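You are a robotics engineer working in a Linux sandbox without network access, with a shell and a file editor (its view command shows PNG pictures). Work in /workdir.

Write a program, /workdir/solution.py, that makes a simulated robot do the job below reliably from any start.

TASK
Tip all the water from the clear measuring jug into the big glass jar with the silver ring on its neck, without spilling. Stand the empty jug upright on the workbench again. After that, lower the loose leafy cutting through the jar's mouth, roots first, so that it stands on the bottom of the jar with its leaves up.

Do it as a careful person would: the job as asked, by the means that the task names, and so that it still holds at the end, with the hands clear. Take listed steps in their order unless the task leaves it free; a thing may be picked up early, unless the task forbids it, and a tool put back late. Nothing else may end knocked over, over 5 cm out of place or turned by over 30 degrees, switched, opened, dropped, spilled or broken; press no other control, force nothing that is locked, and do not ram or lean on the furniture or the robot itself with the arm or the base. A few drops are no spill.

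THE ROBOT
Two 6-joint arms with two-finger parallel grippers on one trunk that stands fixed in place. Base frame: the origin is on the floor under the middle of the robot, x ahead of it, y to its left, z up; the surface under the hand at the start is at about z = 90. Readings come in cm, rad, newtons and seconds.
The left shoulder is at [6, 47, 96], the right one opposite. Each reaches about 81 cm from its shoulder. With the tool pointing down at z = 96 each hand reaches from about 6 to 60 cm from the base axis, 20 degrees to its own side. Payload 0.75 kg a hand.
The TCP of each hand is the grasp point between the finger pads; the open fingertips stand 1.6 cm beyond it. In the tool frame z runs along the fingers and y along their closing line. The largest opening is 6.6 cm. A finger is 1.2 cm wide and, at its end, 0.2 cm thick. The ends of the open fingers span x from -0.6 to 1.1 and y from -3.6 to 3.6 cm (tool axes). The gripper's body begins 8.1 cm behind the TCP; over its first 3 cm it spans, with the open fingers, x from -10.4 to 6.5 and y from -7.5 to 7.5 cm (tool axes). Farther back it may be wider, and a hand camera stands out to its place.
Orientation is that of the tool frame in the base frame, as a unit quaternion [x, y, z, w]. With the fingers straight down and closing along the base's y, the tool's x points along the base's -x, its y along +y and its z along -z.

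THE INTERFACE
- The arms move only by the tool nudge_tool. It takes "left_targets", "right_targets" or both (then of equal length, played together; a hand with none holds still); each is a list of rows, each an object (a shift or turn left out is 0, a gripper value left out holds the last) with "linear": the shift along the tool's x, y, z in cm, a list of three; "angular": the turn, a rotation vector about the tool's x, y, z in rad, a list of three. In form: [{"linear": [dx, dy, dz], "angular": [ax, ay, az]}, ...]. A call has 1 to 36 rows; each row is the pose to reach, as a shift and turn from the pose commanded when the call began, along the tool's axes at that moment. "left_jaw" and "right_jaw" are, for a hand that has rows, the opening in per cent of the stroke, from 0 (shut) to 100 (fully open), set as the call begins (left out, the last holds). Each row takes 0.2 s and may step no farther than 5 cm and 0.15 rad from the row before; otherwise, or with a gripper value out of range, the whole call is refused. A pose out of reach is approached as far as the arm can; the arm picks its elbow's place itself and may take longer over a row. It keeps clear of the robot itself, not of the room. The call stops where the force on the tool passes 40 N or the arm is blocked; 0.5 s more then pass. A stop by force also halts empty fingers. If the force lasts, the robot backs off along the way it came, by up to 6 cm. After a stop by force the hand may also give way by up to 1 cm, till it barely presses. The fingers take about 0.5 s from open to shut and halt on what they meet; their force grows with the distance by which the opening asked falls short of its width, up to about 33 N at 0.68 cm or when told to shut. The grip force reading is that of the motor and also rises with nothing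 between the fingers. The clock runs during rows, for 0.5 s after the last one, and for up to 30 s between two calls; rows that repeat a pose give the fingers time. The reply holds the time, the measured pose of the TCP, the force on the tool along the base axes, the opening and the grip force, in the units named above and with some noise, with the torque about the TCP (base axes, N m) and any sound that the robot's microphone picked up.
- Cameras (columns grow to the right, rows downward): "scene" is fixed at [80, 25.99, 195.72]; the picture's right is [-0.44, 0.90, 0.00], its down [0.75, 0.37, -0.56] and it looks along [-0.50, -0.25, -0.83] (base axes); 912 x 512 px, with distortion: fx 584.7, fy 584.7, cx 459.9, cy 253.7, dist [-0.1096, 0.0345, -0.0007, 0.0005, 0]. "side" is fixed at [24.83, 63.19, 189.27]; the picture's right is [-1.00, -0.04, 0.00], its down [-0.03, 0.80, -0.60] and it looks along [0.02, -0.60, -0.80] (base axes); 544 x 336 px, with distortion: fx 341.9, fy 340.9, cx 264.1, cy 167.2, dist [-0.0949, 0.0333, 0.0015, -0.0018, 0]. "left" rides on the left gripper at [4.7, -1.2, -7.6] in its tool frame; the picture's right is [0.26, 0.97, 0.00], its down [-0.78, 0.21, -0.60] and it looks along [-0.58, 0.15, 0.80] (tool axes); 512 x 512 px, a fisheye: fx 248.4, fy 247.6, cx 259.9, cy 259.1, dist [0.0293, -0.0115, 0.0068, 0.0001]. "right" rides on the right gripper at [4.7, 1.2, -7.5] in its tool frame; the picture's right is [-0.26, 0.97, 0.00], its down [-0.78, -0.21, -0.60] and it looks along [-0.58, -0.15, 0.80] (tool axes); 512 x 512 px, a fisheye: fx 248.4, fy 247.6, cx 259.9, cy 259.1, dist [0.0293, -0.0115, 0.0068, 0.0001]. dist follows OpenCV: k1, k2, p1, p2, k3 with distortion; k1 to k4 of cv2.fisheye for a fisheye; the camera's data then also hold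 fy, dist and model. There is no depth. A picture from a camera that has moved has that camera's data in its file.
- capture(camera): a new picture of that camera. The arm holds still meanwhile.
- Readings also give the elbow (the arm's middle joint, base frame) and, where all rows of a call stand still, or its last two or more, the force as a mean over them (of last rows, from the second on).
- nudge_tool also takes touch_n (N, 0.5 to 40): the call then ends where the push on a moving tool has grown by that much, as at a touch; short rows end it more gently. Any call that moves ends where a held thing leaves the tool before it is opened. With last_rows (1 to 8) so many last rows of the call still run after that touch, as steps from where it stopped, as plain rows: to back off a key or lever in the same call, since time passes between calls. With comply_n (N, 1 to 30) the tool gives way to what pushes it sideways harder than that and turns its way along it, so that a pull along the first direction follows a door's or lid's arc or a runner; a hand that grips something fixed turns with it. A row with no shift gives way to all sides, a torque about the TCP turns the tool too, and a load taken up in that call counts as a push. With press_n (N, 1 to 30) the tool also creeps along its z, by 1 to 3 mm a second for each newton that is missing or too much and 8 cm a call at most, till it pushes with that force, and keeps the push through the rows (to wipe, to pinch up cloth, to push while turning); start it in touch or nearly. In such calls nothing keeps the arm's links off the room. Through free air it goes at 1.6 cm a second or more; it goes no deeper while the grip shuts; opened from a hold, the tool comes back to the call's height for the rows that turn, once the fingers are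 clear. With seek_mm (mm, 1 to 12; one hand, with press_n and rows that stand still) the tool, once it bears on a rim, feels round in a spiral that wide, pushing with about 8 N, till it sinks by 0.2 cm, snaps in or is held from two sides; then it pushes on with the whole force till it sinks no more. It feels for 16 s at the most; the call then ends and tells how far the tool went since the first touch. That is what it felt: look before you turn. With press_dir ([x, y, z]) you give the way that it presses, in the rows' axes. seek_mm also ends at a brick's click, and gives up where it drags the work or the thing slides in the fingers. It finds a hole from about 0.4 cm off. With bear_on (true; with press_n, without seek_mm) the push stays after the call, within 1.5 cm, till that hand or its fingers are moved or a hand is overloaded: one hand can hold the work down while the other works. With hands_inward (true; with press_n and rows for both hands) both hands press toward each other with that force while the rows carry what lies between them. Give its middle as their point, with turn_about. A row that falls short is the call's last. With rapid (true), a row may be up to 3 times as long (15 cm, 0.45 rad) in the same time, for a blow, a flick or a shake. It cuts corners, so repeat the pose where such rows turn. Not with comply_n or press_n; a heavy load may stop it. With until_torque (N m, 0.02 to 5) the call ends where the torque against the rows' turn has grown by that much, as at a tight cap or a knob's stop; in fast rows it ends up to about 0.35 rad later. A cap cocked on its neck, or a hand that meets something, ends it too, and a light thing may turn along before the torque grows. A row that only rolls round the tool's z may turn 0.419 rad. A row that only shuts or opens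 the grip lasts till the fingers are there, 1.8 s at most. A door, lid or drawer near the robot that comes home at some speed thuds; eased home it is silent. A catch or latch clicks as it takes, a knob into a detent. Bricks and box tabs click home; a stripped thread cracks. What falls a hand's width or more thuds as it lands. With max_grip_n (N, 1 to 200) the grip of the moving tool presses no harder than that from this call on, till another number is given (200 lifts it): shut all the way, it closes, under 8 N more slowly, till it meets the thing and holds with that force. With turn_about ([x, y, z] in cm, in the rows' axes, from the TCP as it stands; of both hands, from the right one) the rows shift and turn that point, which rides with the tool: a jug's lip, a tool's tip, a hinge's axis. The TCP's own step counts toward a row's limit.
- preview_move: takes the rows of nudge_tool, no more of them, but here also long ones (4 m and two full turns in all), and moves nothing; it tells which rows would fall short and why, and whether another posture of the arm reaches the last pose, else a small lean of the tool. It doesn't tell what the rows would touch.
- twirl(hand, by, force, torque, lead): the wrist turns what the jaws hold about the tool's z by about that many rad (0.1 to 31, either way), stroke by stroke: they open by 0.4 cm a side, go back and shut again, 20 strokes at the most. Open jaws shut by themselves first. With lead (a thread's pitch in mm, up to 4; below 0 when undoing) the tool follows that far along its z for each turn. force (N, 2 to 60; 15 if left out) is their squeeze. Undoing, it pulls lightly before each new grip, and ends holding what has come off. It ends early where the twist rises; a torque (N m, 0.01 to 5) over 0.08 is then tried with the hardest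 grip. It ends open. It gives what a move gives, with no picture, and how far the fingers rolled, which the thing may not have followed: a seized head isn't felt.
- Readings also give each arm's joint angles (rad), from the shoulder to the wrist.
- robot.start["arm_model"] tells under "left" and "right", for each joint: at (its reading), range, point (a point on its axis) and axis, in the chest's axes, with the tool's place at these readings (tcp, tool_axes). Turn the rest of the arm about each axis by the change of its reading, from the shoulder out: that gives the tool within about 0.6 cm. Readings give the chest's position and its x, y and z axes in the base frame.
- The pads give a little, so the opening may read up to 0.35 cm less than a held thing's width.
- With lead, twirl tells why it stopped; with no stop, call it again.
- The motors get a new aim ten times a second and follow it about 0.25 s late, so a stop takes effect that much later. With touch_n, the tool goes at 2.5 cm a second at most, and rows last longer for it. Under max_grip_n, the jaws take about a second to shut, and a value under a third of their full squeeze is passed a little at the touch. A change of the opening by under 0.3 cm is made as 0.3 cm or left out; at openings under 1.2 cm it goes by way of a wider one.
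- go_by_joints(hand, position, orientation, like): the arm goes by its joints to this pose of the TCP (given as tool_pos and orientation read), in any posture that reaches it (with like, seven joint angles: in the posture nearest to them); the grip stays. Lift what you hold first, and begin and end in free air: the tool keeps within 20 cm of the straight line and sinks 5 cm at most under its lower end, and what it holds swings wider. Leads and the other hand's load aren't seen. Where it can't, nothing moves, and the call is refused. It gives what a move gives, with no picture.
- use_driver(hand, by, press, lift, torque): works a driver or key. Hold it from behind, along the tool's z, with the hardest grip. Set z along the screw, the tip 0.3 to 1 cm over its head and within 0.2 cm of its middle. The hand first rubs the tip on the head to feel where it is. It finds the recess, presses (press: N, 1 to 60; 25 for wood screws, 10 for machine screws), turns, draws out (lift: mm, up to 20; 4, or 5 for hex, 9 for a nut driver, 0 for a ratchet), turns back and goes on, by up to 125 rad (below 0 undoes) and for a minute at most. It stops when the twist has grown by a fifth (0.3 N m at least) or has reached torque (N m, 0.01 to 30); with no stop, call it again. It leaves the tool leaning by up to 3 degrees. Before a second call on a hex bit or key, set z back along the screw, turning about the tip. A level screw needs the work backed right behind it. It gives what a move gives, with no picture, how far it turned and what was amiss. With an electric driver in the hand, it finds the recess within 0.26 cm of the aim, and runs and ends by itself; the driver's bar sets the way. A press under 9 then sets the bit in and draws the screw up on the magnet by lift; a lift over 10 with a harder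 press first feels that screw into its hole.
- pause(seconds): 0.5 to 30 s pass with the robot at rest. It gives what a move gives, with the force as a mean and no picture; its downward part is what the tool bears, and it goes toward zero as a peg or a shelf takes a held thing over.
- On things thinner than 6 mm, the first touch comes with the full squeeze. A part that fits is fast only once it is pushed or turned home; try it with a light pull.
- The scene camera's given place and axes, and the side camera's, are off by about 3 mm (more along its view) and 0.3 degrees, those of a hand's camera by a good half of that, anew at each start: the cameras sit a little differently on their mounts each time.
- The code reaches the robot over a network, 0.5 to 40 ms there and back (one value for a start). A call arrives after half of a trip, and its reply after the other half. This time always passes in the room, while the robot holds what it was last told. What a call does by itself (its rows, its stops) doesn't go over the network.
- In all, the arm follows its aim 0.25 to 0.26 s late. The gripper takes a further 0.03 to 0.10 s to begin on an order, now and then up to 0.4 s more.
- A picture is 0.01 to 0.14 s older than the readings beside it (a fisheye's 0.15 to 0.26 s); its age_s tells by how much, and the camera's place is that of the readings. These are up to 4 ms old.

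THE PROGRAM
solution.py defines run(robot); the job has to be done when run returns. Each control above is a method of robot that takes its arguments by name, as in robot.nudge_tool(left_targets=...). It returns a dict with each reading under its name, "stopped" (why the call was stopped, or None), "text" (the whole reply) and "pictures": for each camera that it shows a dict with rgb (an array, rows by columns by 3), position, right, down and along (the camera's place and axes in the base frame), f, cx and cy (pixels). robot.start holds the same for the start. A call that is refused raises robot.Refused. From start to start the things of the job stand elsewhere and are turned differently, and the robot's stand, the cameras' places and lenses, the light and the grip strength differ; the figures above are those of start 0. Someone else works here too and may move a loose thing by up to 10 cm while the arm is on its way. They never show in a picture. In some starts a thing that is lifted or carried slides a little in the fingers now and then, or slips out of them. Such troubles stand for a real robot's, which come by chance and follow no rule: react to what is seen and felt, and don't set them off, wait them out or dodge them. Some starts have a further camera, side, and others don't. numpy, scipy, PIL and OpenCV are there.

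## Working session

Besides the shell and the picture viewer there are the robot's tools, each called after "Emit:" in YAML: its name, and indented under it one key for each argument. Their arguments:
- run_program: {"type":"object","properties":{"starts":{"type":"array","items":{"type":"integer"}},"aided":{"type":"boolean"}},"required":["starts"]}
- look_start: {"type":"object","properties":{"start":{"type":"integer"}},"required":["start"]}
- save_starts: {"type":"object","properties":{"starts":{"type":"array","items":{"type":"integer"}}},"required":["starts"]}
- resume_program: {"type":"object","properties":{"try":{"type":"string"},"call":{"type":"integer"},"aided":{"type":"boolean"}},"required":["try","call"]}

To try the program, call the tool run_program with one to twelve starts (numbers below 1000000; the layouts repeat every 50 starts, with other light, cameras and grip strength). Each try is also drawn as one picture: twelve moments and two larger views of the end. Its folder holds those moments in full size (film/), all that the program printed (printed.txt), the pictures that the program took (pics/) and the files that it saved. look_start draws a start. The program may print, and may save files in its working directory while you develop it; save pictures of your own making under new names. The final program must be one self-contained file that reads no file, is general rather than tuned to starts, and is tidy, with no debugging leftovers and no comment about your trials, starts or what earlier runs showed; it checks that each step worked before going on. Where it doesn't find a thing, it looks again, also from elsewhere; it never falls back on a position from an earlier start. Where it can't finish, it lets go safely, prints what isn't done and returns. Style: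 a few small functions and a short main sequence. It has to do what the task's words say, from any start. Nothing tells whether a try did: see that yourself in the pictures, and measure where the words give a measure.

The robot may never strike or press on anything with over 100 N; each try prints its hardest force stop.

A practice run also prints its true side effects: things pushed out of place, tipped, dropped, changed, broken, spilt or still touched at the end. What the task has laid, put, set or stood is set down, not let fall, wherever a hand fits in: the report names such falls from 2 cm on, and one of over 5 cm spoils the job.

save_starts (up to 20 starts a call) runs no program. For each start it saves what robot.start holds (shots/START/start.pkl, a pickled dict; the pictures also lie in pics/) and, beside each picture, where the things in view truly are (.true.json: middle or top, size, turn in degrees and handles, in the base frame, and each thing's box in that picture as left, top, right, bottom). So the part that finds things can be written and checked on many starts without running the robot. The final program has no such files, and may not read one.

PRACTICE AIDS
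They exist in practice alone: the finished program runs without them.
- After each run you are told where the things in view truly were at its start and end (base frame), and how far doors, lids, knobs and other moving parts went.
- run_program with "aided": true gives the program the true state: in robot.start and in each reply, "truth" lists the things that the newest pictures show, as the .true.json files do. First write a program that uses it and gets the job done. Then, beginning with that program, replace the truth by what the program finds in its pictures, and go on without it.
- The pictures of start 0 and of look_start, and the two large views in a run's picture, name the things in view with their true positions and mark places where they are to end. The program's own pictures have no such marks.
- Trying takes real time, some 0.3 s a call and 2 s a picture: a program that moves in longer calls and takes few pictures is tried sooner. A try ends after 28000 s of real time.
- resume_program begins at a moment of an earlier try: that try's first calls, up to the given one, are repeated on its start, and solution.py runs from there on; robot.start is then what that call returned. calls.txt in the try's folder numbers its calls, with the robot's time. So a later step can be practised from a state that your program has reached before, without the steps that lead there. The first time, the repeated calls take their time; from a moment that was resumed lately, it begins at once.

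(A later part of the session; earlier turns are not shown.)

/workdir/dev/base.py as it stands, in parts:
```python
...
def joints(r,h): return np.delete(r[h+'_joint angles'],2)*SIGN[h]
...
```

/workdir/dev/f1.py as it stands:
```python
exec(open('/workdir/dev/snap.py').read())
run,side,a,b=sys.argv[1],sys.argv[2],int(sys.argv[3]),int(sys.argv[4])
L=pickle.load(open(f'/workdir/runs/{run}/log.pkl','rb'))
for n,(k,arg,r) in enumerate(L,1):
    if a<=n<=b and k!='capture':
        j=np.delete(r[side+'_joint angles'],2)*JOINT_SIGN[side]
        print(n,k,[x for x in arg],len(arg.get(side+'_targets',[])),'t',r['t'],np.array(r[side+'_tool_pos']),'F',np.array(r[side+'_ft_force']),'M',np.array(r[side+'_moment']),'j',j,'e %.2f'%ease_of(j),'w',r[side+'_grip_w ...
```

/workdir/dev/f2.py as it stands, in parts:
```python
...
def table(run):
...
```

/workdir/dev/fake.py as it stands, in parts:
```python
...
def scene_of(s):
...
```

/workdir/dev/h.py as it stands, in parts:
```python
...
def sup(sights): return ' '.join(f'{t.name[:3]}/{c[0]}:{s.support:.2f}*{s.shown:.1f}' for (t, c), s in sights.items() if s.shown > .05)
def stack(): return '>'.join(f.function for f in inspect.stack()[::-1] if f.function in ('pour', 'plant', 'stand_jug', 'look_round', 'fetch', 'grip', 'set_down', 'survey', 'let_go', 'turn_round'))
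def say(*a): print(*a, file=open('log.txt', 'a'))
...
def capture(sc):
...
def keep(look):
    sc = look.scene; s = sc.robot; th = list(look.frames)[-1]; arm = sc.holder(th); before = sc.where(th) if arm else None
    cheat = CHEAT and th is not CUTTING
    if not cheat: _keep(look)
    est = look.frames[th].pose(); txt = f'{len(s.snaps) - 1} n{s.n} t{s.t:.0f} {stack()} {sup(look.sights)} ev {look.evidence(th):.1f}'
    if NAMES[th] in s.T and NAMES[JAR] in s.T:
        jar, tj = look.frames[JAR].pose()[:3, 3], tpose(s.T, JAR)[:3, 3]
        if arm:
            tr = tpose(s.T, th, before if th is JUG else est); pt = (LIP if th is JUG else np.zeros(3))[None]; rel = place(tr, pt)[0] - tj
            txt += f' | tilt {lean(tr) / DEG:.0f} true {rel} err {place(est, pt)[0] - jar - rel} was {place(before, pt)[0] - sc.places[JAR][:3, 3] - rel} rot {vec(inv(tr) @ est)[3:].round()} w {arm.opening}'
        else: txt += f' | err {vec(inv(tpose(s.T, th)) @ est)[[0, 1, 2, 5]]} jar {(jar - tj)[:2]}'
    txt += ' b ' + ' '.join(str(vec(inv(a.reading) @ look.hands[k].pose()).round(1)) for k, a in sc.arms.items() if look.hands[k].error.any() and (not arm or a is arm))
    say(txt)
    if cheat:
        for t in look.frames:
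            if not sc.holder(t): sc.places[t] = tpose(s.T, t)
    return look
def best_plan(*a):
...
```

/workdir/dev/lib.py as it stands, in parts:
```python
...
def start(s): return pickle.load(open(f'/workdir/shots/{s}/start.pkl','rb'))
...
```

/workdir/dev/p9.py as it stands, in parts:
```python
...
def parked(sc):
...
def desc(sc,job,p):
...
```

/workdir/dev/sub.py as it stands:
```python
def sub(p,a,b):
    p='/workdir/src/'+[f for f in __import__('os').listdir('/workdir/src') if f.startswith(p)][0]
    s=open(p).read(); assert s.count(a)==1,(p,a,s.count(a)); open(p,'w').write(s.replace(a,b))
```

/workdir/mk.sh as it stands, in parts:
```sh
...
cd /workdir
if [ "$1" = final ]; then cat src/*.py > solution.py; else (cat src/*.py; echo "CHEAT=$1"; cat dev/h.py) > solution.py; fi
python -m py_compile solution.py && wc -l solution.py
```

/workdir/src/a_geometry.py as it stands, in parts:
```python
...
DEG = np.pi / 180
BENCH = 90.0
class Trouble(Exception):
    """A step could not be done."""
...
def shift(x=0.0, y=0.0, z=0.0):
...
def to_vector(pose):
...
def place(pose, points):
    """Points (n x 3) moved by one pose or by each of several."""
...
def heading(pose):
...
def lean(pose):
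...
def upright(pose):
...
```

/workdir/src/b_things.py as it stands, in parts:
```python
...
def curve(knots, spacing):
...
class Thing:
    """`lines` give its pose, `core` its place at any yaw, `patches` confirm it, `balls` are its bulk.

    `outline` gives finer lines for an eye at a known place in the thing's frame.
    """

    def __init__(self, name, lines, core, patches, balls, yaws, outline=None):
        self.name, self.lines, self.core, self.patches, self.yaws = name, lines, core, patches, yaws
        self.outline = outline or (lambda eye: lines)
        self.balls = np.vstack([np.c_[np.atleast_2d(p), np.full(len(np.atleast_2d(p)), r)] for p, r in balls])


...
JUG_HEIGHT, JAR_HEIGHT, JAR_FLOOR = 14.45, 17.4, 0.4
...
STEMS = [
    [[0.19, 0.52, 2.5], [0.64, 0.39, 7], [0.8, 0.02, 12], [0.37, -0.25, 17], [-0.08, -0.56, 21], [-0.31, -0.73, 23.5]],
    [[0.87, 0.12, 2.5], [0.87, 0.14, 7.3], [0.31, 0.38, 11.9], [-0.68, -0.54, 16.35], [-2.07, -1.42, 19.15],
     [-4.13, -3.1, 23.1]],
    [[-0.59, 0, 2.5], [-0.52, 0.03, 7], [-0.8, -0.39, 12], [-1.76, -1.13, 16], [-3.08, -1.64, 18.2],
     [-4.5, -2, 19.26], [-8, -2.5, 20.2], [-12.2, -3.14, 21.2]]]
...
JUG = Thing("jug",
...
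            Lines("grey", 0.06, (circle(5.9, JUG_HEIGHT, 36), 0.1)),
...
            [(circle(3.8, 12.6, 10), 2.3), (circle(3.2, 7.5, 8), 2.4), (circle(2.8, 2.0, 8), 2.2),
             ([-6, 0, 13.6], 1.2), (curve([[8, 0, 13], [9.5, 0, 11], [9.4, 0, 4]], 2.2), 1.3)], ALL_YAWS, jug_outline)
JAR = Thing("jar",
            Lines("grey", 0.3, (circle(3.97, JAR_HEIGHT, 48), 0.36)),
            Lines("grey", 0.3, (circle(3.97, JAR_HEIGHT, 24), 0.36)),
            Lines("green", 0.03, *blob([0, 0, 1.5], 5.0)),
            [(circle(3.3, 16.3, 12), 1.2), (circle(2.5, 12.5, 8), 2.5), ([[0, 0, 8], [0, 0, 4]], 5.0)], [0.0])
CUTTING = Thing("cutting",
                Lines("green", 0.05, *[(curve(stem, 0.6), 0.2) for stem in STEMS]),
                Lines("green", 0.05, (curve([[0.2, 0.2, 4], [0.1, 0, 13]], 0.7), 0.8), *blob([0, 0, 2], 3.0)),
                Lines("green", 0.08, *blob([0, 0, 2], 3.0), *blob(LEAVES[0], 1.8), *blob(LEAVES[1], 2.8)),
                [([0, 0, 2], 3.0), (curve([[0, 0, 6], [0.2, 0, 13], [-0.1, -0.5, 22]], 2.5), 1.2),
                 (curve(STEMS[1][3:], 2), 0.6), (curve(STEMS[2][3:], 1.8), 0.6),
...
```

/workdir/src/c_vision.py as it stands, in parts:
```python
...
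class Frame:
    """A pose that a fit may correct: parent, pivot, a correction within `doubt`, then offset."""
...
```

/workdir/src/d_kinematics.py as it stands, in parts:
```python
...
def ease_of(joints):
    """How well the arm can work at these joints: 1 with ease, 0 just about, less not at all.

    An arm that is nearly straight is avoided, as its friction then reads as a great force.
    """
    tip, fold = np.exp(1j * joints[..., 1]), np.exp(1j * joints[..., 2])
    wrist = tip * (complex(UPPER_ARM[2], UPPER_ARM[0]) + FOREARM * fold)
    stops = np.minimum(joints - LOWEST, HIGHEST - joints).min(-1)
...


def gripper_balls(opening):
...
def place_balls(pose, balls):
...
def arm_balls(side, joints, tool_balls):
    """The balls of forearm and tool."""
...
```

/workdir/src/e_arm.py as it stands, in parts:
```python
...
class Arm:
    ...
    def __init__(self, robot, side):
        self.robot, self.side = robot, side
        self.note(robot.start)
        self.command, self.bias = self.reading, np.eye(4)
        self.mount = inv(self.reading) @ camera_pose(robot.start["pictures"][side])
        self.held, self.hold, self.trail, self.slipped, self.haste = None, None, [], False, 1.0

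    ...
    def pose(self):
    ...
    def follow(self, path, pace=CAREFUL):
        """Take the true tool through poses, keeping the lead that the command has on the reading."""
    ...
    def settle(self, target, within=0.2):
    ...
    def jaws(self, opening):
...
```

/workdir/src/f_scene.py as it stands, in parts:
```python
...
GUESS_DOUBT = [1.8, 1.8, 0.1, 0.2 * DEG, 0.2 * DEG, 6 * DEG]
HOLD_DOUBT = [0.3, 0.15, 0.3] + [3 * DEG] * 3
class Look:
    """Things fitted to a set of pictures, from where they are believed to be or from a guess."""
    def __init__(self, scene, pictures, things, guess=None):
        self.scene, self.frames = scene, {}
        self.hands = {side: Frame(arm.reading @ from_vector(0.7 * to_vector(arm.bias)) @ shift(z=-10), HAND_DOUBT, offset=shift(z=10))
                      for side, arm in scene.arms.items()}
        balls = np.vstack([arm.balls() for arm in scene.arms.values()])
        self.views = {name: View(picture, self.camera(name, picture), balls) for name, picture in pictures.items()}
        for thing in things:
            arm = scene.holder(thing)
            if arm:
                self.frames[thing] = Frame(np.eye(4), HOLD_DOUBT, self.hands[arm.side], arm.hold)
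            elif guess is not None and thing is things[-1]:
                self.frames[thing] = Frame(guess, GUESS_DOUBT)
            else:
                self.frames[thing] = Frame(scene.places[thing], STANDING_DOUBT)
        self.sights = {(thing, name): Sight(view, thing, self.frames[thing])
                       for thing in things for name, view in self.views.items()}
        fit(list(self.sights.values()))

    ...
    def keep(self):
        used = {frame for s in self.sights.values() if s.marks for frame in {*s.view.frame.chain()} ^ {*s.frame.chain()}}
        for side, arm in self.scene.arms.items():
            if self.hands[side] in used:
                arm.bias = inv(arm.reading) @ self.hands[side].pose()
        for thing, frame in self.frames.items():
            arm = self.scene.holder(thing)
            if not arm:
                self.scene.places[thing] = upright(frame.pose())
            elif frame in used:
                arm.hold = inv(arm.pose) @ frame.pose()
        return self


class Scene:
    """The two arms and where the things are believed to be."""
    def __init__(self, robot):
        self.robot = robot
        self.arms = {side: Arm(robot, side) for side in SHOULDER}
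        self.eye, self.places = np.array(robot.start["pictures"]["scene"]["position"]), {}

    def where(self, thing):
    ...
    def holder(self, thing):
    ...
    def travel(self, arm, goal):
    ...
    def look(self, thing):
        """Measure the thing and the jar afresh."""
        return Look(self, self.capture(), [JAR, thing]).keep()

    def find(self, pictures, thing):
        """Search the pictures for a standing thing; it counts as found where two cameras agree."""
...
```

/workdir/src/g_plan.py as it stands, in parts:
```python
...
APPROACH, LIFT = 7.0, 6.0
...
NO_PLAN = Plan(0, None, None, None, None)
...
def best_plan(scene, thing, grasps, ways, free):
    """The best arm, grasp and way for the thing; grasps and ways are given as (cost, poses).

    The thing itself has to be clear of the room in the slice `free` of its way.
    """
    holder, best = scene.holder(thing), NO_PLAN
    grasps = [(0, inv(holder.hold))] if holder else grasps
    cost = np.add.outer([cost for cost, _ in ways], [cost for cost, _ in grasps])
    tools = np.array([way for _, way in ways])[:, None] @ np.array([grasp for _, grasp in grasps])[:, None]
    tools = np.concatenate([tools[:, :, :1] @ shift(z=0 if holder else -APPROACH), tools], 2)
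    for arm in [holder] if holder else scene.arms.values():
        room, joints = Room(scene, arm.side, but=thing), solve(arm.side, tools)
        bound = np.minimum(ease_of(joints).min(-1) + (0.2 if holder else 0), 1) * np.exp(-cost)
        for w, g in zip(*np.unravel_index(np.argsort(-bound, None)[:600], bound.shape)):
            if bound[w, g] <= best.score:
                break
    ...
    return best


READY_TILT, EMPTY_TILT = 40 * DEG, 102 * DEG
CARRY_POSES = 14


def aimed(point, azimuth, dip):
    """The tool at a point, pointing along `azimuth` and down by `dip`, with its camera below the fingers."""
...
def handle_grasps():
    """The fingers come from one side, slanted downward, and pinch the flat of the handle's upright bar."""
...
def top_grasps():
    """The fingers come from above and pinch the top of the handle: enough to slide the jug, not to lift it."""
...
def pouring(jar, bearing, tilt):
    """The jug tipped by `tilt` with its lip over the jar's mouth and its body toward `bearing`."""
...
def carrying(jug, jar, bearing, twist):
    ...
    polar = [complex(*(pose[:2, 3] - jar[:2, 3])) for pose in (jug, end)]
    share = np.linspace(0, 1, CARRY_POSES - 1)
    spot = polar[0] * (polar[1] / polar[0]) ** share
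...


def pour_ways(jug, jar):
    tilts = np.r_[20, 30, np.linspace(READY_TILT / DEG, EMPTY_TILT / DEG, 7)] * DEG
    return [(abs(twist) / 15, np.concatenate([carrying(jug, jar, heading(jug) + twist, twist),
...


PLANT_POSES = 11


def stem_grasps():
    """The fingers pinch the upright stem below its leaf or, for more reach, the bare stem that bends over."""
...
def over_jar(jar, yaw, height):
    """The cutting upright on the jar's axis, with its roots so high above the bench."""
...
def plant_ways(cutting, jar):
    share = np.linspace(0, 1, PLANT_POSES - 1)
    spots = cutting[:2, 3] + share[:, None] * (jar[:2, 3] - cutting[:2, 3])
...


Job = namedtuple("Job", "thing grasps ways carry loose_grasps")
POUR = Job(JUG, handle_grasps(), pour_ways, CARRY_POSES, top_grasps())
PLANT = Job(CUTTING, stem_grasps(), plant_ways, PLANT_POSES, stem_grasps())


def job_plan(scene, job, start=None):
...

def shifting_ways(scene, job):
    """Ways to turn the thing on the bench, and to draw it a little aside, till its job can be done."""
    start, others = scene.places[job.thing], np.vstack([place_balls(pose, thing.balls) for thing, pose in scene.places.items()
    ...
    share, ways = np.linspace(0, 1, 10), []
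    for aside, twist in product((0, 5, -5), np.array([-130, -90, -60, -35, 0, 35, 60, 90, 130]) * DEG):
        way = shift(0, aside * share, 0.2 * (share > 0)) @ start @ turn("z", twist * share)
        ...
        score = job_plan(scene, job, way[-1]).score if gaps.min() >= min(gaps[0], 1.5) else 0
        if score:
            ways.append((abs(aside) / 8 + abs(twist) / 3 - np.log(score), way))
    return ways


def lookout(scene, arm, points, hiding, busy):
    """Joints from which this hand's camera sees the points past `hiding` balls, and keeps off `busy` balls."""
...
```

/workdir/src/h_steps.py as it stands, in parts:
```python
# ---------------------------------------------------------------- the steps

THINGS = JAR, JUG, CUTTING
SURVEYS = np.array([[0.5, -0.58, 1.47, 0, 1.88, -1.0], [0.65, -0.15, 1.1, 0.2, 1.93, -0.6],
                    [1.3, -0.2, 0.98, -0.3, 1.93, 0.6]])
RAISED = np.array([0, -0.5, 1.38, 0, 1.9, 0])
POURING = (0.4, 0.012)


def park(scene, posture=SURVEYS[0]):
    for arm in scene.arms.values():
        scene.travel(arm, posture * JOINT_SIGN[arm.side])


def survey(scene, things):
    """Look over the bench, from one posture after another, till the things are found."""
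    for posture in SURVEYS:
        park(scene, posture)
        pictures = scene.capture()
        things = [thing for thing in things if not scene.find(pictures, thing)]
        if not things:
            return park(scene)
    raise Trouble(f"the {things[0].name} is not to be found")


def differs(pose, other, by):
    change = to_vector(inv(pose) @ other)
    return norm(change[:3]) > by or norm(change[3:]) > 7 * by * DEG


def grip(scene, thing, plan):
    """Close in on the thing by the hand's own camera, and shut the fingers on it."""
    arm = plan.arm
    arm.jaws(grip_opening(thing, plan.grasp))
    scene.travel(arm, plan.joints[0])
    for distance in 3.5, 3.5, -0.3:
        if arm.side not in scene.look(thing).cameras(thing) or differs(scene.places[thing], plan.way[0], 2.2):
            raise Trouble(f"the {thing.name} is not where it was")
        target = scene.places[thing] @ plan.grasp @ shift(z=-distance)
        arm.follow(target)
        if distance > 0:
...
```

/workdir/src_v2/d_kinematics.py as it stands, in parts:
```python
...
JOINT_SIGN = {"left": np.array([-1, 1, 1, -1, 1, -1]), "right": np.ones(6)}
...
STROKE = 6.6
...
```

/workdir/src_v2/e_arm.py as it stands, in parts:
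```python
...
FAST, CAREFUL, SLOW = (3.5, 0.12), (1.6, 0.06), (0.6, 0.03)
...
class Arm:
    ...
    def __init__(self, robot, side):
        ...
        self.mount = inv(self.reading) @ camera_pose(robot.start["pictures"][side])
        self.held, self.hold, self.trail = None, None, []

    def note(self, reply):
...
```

```bash
cd /workdir; python - <<'E'
exec(open('dev/sub.py').read())
sub('d','''    return np.min([(stops - 0.08) / 0.25, (joints[..., 2] - 0.65) / 0.55, (wrist.imag - 6) / 6], 0)''',
'''    bent = (joints[..., 2] - 0.5) / 0.7
    return np.min([(stops - 0.08) / 0.25, bent * abs(bent), (wrist.imag - 6) / 6], 0)''')
sub('b','''    `outline` gives finer lines for an eye at a known place in the thing's frame.
''','''    `outline` gives finer lines for an eye at a known place in the thing's frame.
    Fingers that hold the thing stand at least `thickness` apart.
''')
sub('b','''yaws, outline=None):
        self.name, self.lines, self.core, self.patches, self.yaws = name, lines, core, patches, yaws
        self.outline = outline or (lambda eye: lines)''','''yaws, outline=None, thickness=-1):
        self.name, self.lines, self.core, self.patches, self.yaws = name, lines, core, patches, yaws
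        self.outline, self.thickness = outline or (lambda eye: lines), thickness''')
sub('b',"ALL_YAWS, jug_outline)","ALL_YAWS, jug_outline, 0.4)")
sub('f','''            if arm:
                self.frames[thing] = Frame(np.eye(4), HOLD_DOUBT, self.hands[arm.side], arm.hold)
            elif guess is not None and thing is things[-1]:
                self.frames[thing] = Frame(guess, GUESS_DOUBT)
''','''            if guess is not None and thing is things[-1]:
                self.frames[thing] = Frame(guess, GUESS_DOUBT)
            elif arm:
                self.frames[thing] = Frame(np.eye(4), HOLD_DOUBT, self.hands[arm.side], arm.hold)
''')
sub('f','''            arm = self.scene.holder(thing)
            if not arm:
                self.scene.places[thing] = upright(frame.pose())
            elif frame in used:
                arm.hold = inv(arm.pose) @ frame.pose()
''','''            if frame.parent:
                self.scene.holder(thing).hold = inv(frame.parent.pose()) @ frame.pose()
            else:
                self.scene.places[thing] = upright(frame.pose())
''')
sub('f','''        self.eye, self.places = np.array(robot.start["pictures"]["scene"]["position"]), {}
''','''        self.eye = np.array(robot.start["pictures"]["scene"]["position"])
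        self.places, self.tried = {}, []
''')
sub('f','''        """Measure the thing and the jar afresh."""
        return Look(self, self.capture(), [JAR, thing]).keep()
''','''        """Measure the thing and the jar afresh; gives the cameras that see the thing."""
        pictures = self.capture()
        look = Look(self, pictures, [JAR, thing]).keep()
        if not look.cameras(JAR) and any(look.sights[JAR, name].shown > 0.7 for name in pictures):
            if not self.find(pictures, JAR):
                raise Trouble("the jar is not where it was")
        return look.cameras(thing)
''')
sub('g','''    cost = np.add.outer([cost for cost, _ in ways], [cost for cost, _ in grasps])
''','''    cost = np.add.outer([cost for cost, _ in ways],
                        [cost + 0.5 * sum(grasp is tried for tried in scene.tried) for cost, grasp in grasps])
''')
sub('g','''    The thing itself has to be clear of the room in the slice `free` of its way.
''','''    The thing itself has to be clear of the room in the slice `free` of its way. Grasps that were tried cost more.
''')
sub('g','''Job = namedtuple("Job", "thing grasps ways carry loose_grasps")
POUR = Job(JUG, handle_grasps(), pour_ways, CARRY_POSES, top_grasps())
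PLANT = Job(CUTTING, stem_grasps(), plant_ways, PLANT_POSES, stem_grasps())
''','''# A way reaches the jar after `carry` poses. At pose `key`, the other hand's camera has to see the points `watched`.
Job = namedtuple("Job", "thing grasps loose_grasps ways carry key watched")
POUR = Job(JUG, handle_grasps(), top_grasps(), pour_ways, 14, 18, JUG.lines.points)
PLANT = Job(CUTTING, stem_grasps(), stem_grasps(), plant_ways, 11, 10, np.vstack([curve(stem[:4], 0.6) for stem in STEMS]))
''')
sub('g','''READY_TILT, EMPTY_TILT = 40 * DEG, 102 * DEG
CARRY_POSES = 14


''','')
sub('g','''PLANT_POSES = 11


''','')
sub('g',"np.linspace(0, 1, CARRY_POSES - 1)","np.linspace(0, 1, POUR.carry - 1)")
sub('g',"np.linspace(0, 1, PLANT_POSES - 1)","np.linspace(0, 1, PLANT.carry - 1)")
sub('g',"tilts = np.r_[20, 30, np.linspace(READY_TILT / DEG, EMPTY_TILT / DEG, 7)] * DEG","tilts = np.linspace(20, 102, 9) * DEG")
sub('g','''def shifting_ways(scene, job):
    """Ways to turn the thing on the bench, and to draw it a little aside, till its job can be done."""''','''def shifting_ways(scene, job, least):
    """Ways to turn the thing on the bench, and to draw it a little aside, till its job scores over `least`."""''')
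sub('g',"product((0, 5, -5), np","product((0, 5, -5, 10, -10), np")
sub('g',"        if score:\n            ways.append((abs(aside) / 8","        if score > least:\n            ways.append((abs(aside) / 12")
open('src/h_steps.py','w').write('''# ---------------------------------------------------------------- the steps

RAISED = np.array([0, -0.5, 1.38, 0, 1.9, 0])
SURVEYS = np.array([[0.5, -0.58, 1.47, 0, 1.88, -1.0], [0.65, -0.15, 1.1, 0.2, 1.93, -0.6],
                    [1.3, -0.2, 0.98, -0.3, 1.93, 0.6]])


def park(scene, posture=SURVEYS[0]):
    for arm in scene.arms.values():
        scene.travel(arm, posture * JOINT_SIGN[arm.side])


def survey(scene, things):
    """Look over the bench, from one posture after another, till the things are found."""
    for posture in SURVEYS:
        park(scene, posture)
        pictures = scene.capture()
        things = [thing for thing in things if not scene.find(pictures, thing)]
        if not things:
            return park(scene)
    raise Trouble(f"the {things[0].name} is not to be found")


def differs(pose, other, by):
    change = to_vector(inv(pose) @ other)
    return norm(change[:3]) > by or norm(change[3:]) > 7 * by * DEG


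def off_axis(scene, thing):
    return norm((scene.where(thing) - scene.places[JAR])[:2, 3])


def grip(scene, thing, plan):
    """Close in on the thing by the hand's own camera, and shut the fingers on it."""
    arm = plan.arm
    scene.tried.append(plan.grasp)
    arm.gape = 4.2 if thing is JUG and plan.grasp[2, 3] > 11 else 3.1
    arm.jaws(arm.gape)
    scene.travel(arm, plan.joints[0])
    for distance in 3.7, 2.8, -0.3:
        if arm.side not in scene.look(thing) or differs(scene.places[thing], plan.way[0], 2.2):
            raise Trouble(f"the {thing.name} is not where it was")
        target = scene.places[thing] @ plan.grasp @ shift(z=-distance)
        arm.follow(target)
        arm.settle(target, 0.3)
    arm.jaws(0)
    if arm.opening < thing.thickness:
        raise Trouble(f"the fingers missed the {thing.name}")
    arm.held, arm.hold, arm.trail = thing, inv(arm.pose) @ scene.places[thing], [scene.places[thing]]


def carry(arm, poses, pace=CAREFUL):
    """Take the held thing through poses, and remember the way."""
    arm.trail += list(np.reshape(poses, (-1, 4, 4)))
    arm.follow(poses @ inv(arm.hold), pace)


def watch(scene, arm, closely=False):
    """Measure the held thing and the jar afresh; gives whether the jar stands where it stood."""
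    jar, cameras = scene.places[JAR], scene.look(arm.held)
    if arm.opening < arm.held.thickness or not cameras or (closely and cameras == [arm.side]):
        raise Trouble(f"the {arm.held.name} is not seen in the fingers")
    return not differs(scene.places[JAR], jar, 2)


def watch_at_jar(scene, arm, closely):
    if not watch(scene, arm, closely):
        raise Trouble("the jar has moved")


def release(scene, arm):
    if arm.held:
        scene.places[arm.held] = upright(scene.where(arm.held))
    arm.held, arm.slipped, start = None, False, arm.pose
    arm.jaws(arm.gape)
    for distance in 1.5, 3.5, APPROACH:
        arm.follow(start @ shift(z=-distance))


def set_down(scene, arm, spot):
    """Lower the held thing till it bears on the spot, let go and draw back."""
    arm.follow(shift(z=2) @ spot @ inv(arm.hold))
    with suppress(Trouble):
        scene.look(arm.held)
    arm.settle(shift(z=1) @ spot @ inv(arm.hold), 0.3)
    for _ in range(3):
        if scene.where(arm.held)[2, 3] > spot[2, 3] + 0.2:
            arm.follow(shift(z=-0.7) @ spot @ inv(arm.hold), SLOW)
    release(scene, arm)


def put_back(scene, arm):
    """Take the held thing back, a little above the way it came, and stand it down."""
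    trail = np.array(arm.trail)
    away = norm(to_vector(inv(scene.where(arm.held)) @ trail) * [1, 1, 1, 10, 10, 10], axis=1)
    back = shift(z=1.5) @ trail[1:away.argmin()][::-1] @ inv(arm.hold)
    for first in range(0, len(back), 6):
        arm.follow(back[first:first + 6])
    set_down(scene, arm, trail[0])


def turn_round(scene, job, score):
    """Slide and turn the thing on the bench, if that gives its job a much better score."""
    ways = shifting_ways(scene, job, 3 * score)
    plan = best_plan(scene, job.thing, job.loose_grasps, ways, slice(0)) if ways else NO_PLAN
    if plan.score:
        grip(scene, job.thing, plan)
        for poses in np.array_split(plan.way[1:], 3):
            carry(plan.arm, poses, (1.0, 0.06))
        release(scene, plan.arm)
        survey(scene, [job.thing])


def post_lookout(scene, job, plan):
    """Bring the free hand's camera to where it sees the work at the jar."""
    other = scene.other(plan.arm)
    points = np.vstack([place(scene.places[JAR], JAR.lines.points), place(plan.way[job.key], job.watched)])
    working = arm_balls(plan.arm.side, plan.joints[1:], gripper_balls(1))
    busy = np.concatenate([working, place_balls(plan.way, job.thing.balls)], 1)
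    other.jaws(STROKE)
    scene.travel(other, lookout(scene, other, points, working[job.key], busy))


def fetch(scene, job):
    """Lift the thing and bring it to the jar; gives the arm and the heading that the thing has there."""
    plan = job_plan(scene, job)
    if plan.score < 0.06:
        turn_round(scene, job, plan.score)
        plan = job_plan(scene, job)
    if not plan.score:
        raise Trouble(f"the {job.thing.name} is out of reach")
    arm = plan.arm
    grip(scene, job.thing, plan)
    carry(arm, plan.way[1])
    arm.settle(plan.way[1] @ inv(arm.hold), 1.5)
    watch(scene, arm)
    for _ in range(3):
        plan = job_plan(scene, job)
        if not plan.score:
            break
        post_lookout(scene, job, plan)
        for leg in np.array_split(plan.way[2:job.carry], 2):
            if not watch(scene, arm):
                break
            carry(arm, leg)
        else:
            if watch(scene, arm):
                return arm, heading(plan.way[job.carry])
    raise Trouble(f"there is no way to bring the {job.thing.name} to the jar")


def pour(scene):
    survey(scene, [JAR, JUG, CUTTING])
    arm, bearing = fetch(scene, POUR)
    for tilt in range(14, 103, 4):
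        carry(arm, pouring(scene.places[JAR], bearing, tilt * DEG), (0.4, 0.012) if tilt > 50 else (0.9, 0.04))
        if tilt in (22, 34, 46, 58, 70, 82, 102):
            watch_at_jar(scene, arm, closely=tilt == 34)
    scene.robot.pause(seconds=3)
    if lean(scene.where(JUG)) < 93 * DEG:
        raise Trouble("the jug does not tip far enough")


def stand_jug(scene):
    if scene.holder(JUG):
        put_back(scene, scene.holder(JUG))
    park(scene)
    if not scene.look(JUG):
        survey(scene, [JUG])


def pass_mouth(scene, arm, yaw):
    """Centre the roots over the jar's mouth, and lower them through it."""
    for within in np.linspace(0.3, 0.7, 6):
        arm.settle(over_jar(scene.places[JAR], yaw, JAR_HEIGHT + 1.4) @ inv(arm.hold))
        watch_at_jar(scene, arm, closely=True)
        if off_axis(scene, CUTTING) < within:
            for height in JAR_HEIGHT + 0.2, JAR_HEIGHT - 0.8, JAR_HEIGHT - 1.8, JAR_HEIGHT - 3.3:
                arm.follow(over_jar(scene.places[JAR], yaw, height) @ inv(arm.hold), SLOW)
            watch_at_jar(scene, arm, closely=False)
            if scene.where(CUTTING)[2, 3] < BENCH + JAR_HEIGHT - 1.6:
                return
    raise Trouble("the roots do not pass the jar's mouth")


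def plant(scene):
    survey(scene, [JAR, CUTTING])
    if off_axis(scene, CUTTING) < 3:
        return
    arm, yaw = fetch(scene, PLANT)
    pass_mouth(scene, arm, yaw)
    arm.trail = [over_jar(scene.places[JAR], yaw, JAR_FLOOR)]
    arm.follow(over_jar(scene.places[JAR], yaw, 7) @ inv(arm.hold))
    watch_at_jar(scene, arm, closely=False)
    set_down(scene, arm, over_jar(scene.places[JAR], yaw, JAR_FLOOR))
    seen = scene.look(CUTTING)
    park(scene)
    if not seen or off_axis(scene, CUTTING) > 3:
        raise Trouble("the cutting is not seen standing in the jar")


def lost(scene, arm):
    """Whether the thing has left the fingers."""
    if arm.slipped or arm.opening < arm.held.thickness:
        return True
    return arm.held is CUTTING and not scene.look(CUTTING) and scene.find(scene.capture(), CUTTING)


def let_go(scene):
    """Stand down whatever is held, see where the things are now, and draw back the hands."""
    for arm in scene.arms.values():
        if arm.held and not lost(scene, arm):
            put_back(scene, arm)
        elif arm.opening < arm.gape - 1:
            release(scene, arm)
    pictures = scene.capture()
    for thing in list(scene.places):
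        scene.find(pictures, thing)
    park(scene)


def succeeds(step, scene):
    try:
        step(scene)
    except (Trouble, scene.robot.Refused) as trouble:
        print(f"{step.__name__.replace('_', ' ')}: {trouble}")
        return False
    return True


def attempt(step, scene):
    """Do a step; after a trouble, let go and begin it anew."""
    for _ in range(4):
        if succeeds(step, scene):
            return True
        if not any(succeeds(let_go, scene) for _ in range(3)):
            break
    return False


def raise_hands(scene):
    park(scene, RAISED)


def run(robot):
    scene, steps = Scene(robot), [raise_hands, pour, stand_jug, plant]
    while steps and attempt(steps[0], scene):
        steps.pop(0)
    if steps:
        print("Not done:", ", ".join(step.__name__.replace("_", " ") for step in steps))
''')
sub('e',"self.held, self.hold, self.trail, self.slipped, self.haste = None, None, [], False, 1.0","self.held, self.hold, self.trail = None, None, []\n        self.gape, self.slipped, self.haste = 3.1, False, 1.0")
s=open('dev/h.py').read()
s=s.replace("('pour', 'plant', 'stand_jug', 'look_round', 'fetch', 'grip', 'set_down', 'survey', 'let_go', 'turn_round')","('pour', 'plant', 'stand_jug', 'fetch', 'grip', 'set_down', 'survey', 'let_go', 'turn_round')")
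s=s.replace("arm = sc.holder(th); before","arm = look.frames[th].parent and sc.holder(th); before")
open('dev/h.py','w').write(s)
E
./mk.sh 0; python - <<'E'
import sys; sys.argv=['x']; __name__='x'
exec(open('/workdir/dev/p9.py').read())
for s in (26,29):
    sc=parked(scene_of(s)); t=time.time(); W=shifting_ways(sc,POUR,0); p=best_plan(sc,JUG,POUR.loose_grasps,W,slice(0))
    print(s,len(W),desc(sc,POUR,p),to_vector(p.way[-1])-to_vector(p.way[0]),desc(sc,POUR,job_plan(sc,POUR,p.way[-1])),time.time()-t)
E
```

```text
1187 solution.py
26 20 0.13 l dip 90 e 1.3 fold 1.30 j5 1.5 cl 10.2 [  0.  -10.    0.2   0.    0.    0. ] 0.29 r dip 25 e 0.3 fold 0.89 j5 0.4 cl 4.4 3.0113372802734375
29 30 0.40 l dip 60 e 1.6 fold 1.38 j5 1.0 cl 4.4 [ 0.    0.    0.2  -0.   -0.   -0.61] 0.66 l dip 35 e 0.7 fold 1.11 j5 0.6 cl 2.6 2.503401041030884
```

```bash
cd /workdir; ls; wc -l src/*; cat src/a_*.py src/b_*.py
```

```text
__pycache__
crop.py
dev
mk.sh
pics
runs
shots
solution.py
src
src_v1
src_v2
start0
tab.py
   89 src/a_geometry.py
  105 src/b_things.py
  209 src/c_vision.py
   82 src/d_kinematics.py
   85 src/e_arm.py
  103 src/f_scene.py
  187 src/g_plan.py
  250 src/h_steps.py
 1110 total
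"""Pour the jug into the jar, stand the jug down again, then stand the cutting in the jar.

Things are found by fitting line models to the pictures. Grasps and paths are chosen with a
model of the arm. Units are cm and rad; a pose is a 4 x 4 matrix in the base frame.
"""
from collections import namedtuple
from contextlib import suppress
from itertools import product

import cv2
import numpy as np
from numpy.linalg import inv, norm
from scipy import ndimage
from scipy.interpolate import CubicSpline
from scipy.optimize import least_squares
from scipy.spatial.transform import Rotation

DEG = np.pi / 180
BENCH = 90.0


class Trouble(Exception):
    """A step could not be done."""


# ---------------------------------------------------------------- poses

def shift(x=0.0, y=0.0, z=0.0):
    offset = np.stack(np.broadcast_arrays(x, y, z), -1)
    pose = np.tile(np.eye(4), offset.shape[:-1] + (1, 1))
    pose[..., :3, 3] = offset
    return pose


def turn(axis, angle):
    i, j = {"x": (1, 2), "y": (2, 0), "z": (0, 1)}[axis]
    pose = np.tile(np.eye(4), np.shape(angle) + (1, 1))
    pose[..., i, i] = pose[..., j, j] = np.cos(angle)
    pose[..., j, i] = np.sin(angle)
    pose[..., i, j] = -np.sin(angle)
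    return pose


def from_vector(vector):
    """The pose for a shift and a rotation vector."""
    vector = np.asarray(vector, float)
    pose = shift(*vector[..., :3].T)
    pose[..., :3, :3] = Rotation.from_rotvec(vector[..., 3:]).as_matrix()
    return pose


def to_vector(pose):
    return np.concatenate([pose[..., :3, 3], Rotation.from_matrix(pose[..., :3, :3]).as_rotvec()], -1)


def place(pose, points):
    """Points (n x 3) moved by one pose or by each of several."""
    return points @ np.swapaxes(pose[..., :3, :3], -1, -2) + pose[..., None, :3, 3]


def wrap(angle):
    return (angle + np.pi) % (2 * np.pi) - np.pi


def heading(pose):
    return np.arctan2(pose[1, 0], pose[0, 0])


def lean(pose):
    return np.arccos(np.clip(pose[2, 2], -1, 1))


def standing(x, y, yaw=0.0):
    return shift(x, y, BENCH) @ turn("z", yaw)


def upright(pose):
    return standing(*pose[:2, 3], heading(pose))


def line(start, end, count):
    """Poses evenly spaced from start to end."""
    return start @ from_vector(np.linspace(0, 1, count)[:, None] * to_vector(inv(start) @ end))


def grid(*axes):
    return [a.ravel() for a in np.meshgrid(*axes, indexing="ij")]


# ---------------------------------------------------------------- the things

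def curve(knots, spacing):
    knots = np.array(knots, float)
    run = np.r_[0, np.cumsum(norm(np.diff(knots, axis=0), axis=1))]
    return CubicSpline(run, knots, bc_type="natural")(np.linspace(0, run[-1], int(run[-1] / spacing) + 1))


def circle(radius, z, count, span=np.pi):
    angle = np.linspace(-span, span, count, endpoint=False) + span / count
    radius = radius(abs(angle)) if callable(radius) else radius
    return np.c_[radius * np.cos(angle), radius * np.sin(angle), np.full(count, z)]


def blob(centre, radius):
    """A round patch, as three short wide lines that cross."""
    return [(centre + np.outer([-0.15, 0.15], radius * axis), radius) for axis in np.eye(3)]


class Lines:
    """Lines, given as (points, half width), that stand out in one channel by about `contrast`. Edges have no width."""

    def __init__(self, channel, contrast, *lines):
        self.channel, self.contrast = channel, contrast
        self.points = np.vstack([points for points, _ in lines])
        steps = np.vstack([np.gradient(points, axis=0) for points, _ in lines])
        self.ahead = self.points + 0.2 * steps / norm(steps, axis=1)[:, None]
        self.radius = np.concatenate([np.full(len(points), radius) for points, radius in lines])


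class Thing:
    """`lines` give its pose, `core` its place at any yaw, `patches` confirm it, `balls` are its bulk.

    `outline` gives finer lines for an eye at a known place in the thing's frame.
    Fingers that hold the thing stand at least `thickness` apart.
    """

    def __init__(self, name, lines, core, patches, balls, yaws, outline=None, thickness=-1):
        self.name, self.lines, self.core, self.patches, self.yaws = name, lines, core, patches, yaws
        self.outline, self.thickness = outline or (lambda eye: lines), thickness
        self.balls = np.vstack([np.c_[np.atleast_2d(p), np.full(len(np.atleast_2d(p)), r)] for p, r in balls])


def wall_radius(z):
    return 4.85 + 0.075 * z


def rod_edges(points, radii, eye):
    across = np.cross(np.gradient(points, axis=0), points - eye)
    across *= norm(across * radii, axis=1, keepdims=True) / np.sum(across ** 2, 1, keepdims=True)
    return (points + across, 0), (points - across, 0)


def jug_outline(eye):
    """The rim, the two sides, the near half of the foot and the handle."""
    facing = np.arctan2(eye[1], eye[0])
    spread = np.arccos(np.clip(wall_radius(eye[2]) / np.hypot(*eye[:2]), -0.9, 0.9))
    heights = np.linspace(1, 11.5, 22)
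    side = np.c_[wall_radius(heights), 0 * heights, heights]
    sides = [(place(pose, side), 0) for pose in turn("z", facing + np.array([-spread, spread]))]
    foot = place(turn("z", facing + np.pi * (eye[2] < 0)), circle(4.7, 0.1, 30, spread if eye[2] > 0 else np.pi - spread))
    return Lines("grey", 0.06, *rod_edges(circle(rim_radius, JUG_HEIGHT, 48), 0.22, eye), *sides, (foot, 0),
                 *rod_edges(HANDLE, [0.52, 1.05, 0.52], eye))


def rim_radius(angle):
    """The jug's rim, by the angle from its handle; the spout lies opposite."""
    return np.interp(angle / DEG, [120, 135, 147, 155, 162, 168, 174, 180],
                     [5.86, 5.9, 6.01, 6.25, 6.57, 6.9, 7.05, 7.08])


JUG_HEIGHT, JAR_HEIGHT, JAR_FLOOR = 14.45, 17.4, 0.4
LIP = np.array([-7.05, 0.0, JUG_HEIGHT])
HANDLE = curve([[6.3, 0, 13.7], [7.3, 0, 13.7], [8.4, 0, 13.4], [9.25, 0, 12.6], [9.62, 0, 11.3], [9.55, 0, 9],
                [9.42, 0, 6], [9.3, 0, 3.5]], 0.45)
HANDLE_TOP = curve([[6.6, 0, 13.6], [7.6, 0, 13.55], [8.7, 0, 13.2]], 0.3)
STEMS = [
    [[0.19, 0.52, 2.5], [0.64, 0.39, 7], [0.8, 0.02, 12], [0.37, -0.25, 17], [-0.08, -0.56, 21], [-0.31, -0.73, 23.5]],
    [[0.87, 0.12, 2.5], [0.87, 0.14, 7.3], [0.31, 0.38, 11.9], [-0.68, -0.54, 16.35], [-2.07, -1.42, 19.15],
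     [-4.13, -3.1, 23.1]],
    [[-0.59, 0, 2.5], [-0.52, 0.03, 7], [-0.8, -0.39, 12], [-1.76, -1.13, 16], [-3.08, -1.64, 18.2],
     [-4.5, -2, 19.26], [-8, -2.5, 20.2], [-12.2, -3.14, 21.2]]]
LEAVES = np.array([[0.1, -0.7, 25.3], [-5.8, -5.3, 25.3]])
ALL_YAWS = np.arange(0, 360, 6) * DEG

JUG = Thing("jug",
            Lines("grey", 0.06, (circle(rim_radius, JUG_HEIGHT, 90), 0.1), (HANDLE_TOP, 1.0)),
            Lines("grey", 0.06, (circle(5.9, JUG_HEIGHT, 36), 0.1)),
            Lines("grey", 0.1, (HANDLE_TOP, 1.0), *blob([0, 0, 1.5], 5.0)),
            [(circle(3.8, 12.6, 10), 2.3), (circle(3.2, 7.5, 8), 2.4), (circle(2.8, 2.0, 8), 2.2),
             ([-6, 0, 13.6], 1.2), (curve([[8, 0, 13], [9.5, 0, 11], [9.4, 0, 4]], 2.2), 1.3)], ALL_YAWS, jug_outline, 0.4)
JAR = Thing("jar",
            Lines("grey", 0.3, (circle(3.97, JAR_HEIGHT, 48), 0.36)),
            Lines("grey", 0.3, (circle(3.97, JAR_HEIGHT, 24), 0.36)),
            Lines("green", 0.03, *blob([0, 0, 1.5], 5.0)),
            [(circle(3.3, 16.3, 12), 1.2), (circle(2.5, 12.5, 8), 2.5), ([[0, 0, 8], [0, 0, 4]], 5.0)], [0.0])
CUTTING = Thing("cutting",
                Lines("green", 0.05, *[(curve(stem, 0.6), 0.2) for stem in STEMS]),
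                Lines("green", 0.05, (curve([[0.2, 0.2, 4], [0.1, 0, 13]], 0.7), 0.8), *blob([0, 0, 2], 3.0)),
                Lines("green", 0.08, *blob([0, 0, 2], 3.0), *blob(LEAVES[0], 1.8), *blob(LEAVES[1], 2.8)),
                [([0, 0, 2], 3.0), (curve([[0, 0, 6], [0.2, 0, 13], [-0.1, -0.5, 22]], 2.5), 1.2),
                 (curve(STEMS[1][3:], 2), 0.6), (curve(STEMS[2][3:], 1.8), 0.6),
                 (LEAVES[0], 2.0), (LEAVES[1], 2.9)], ALL_YAWS)
```

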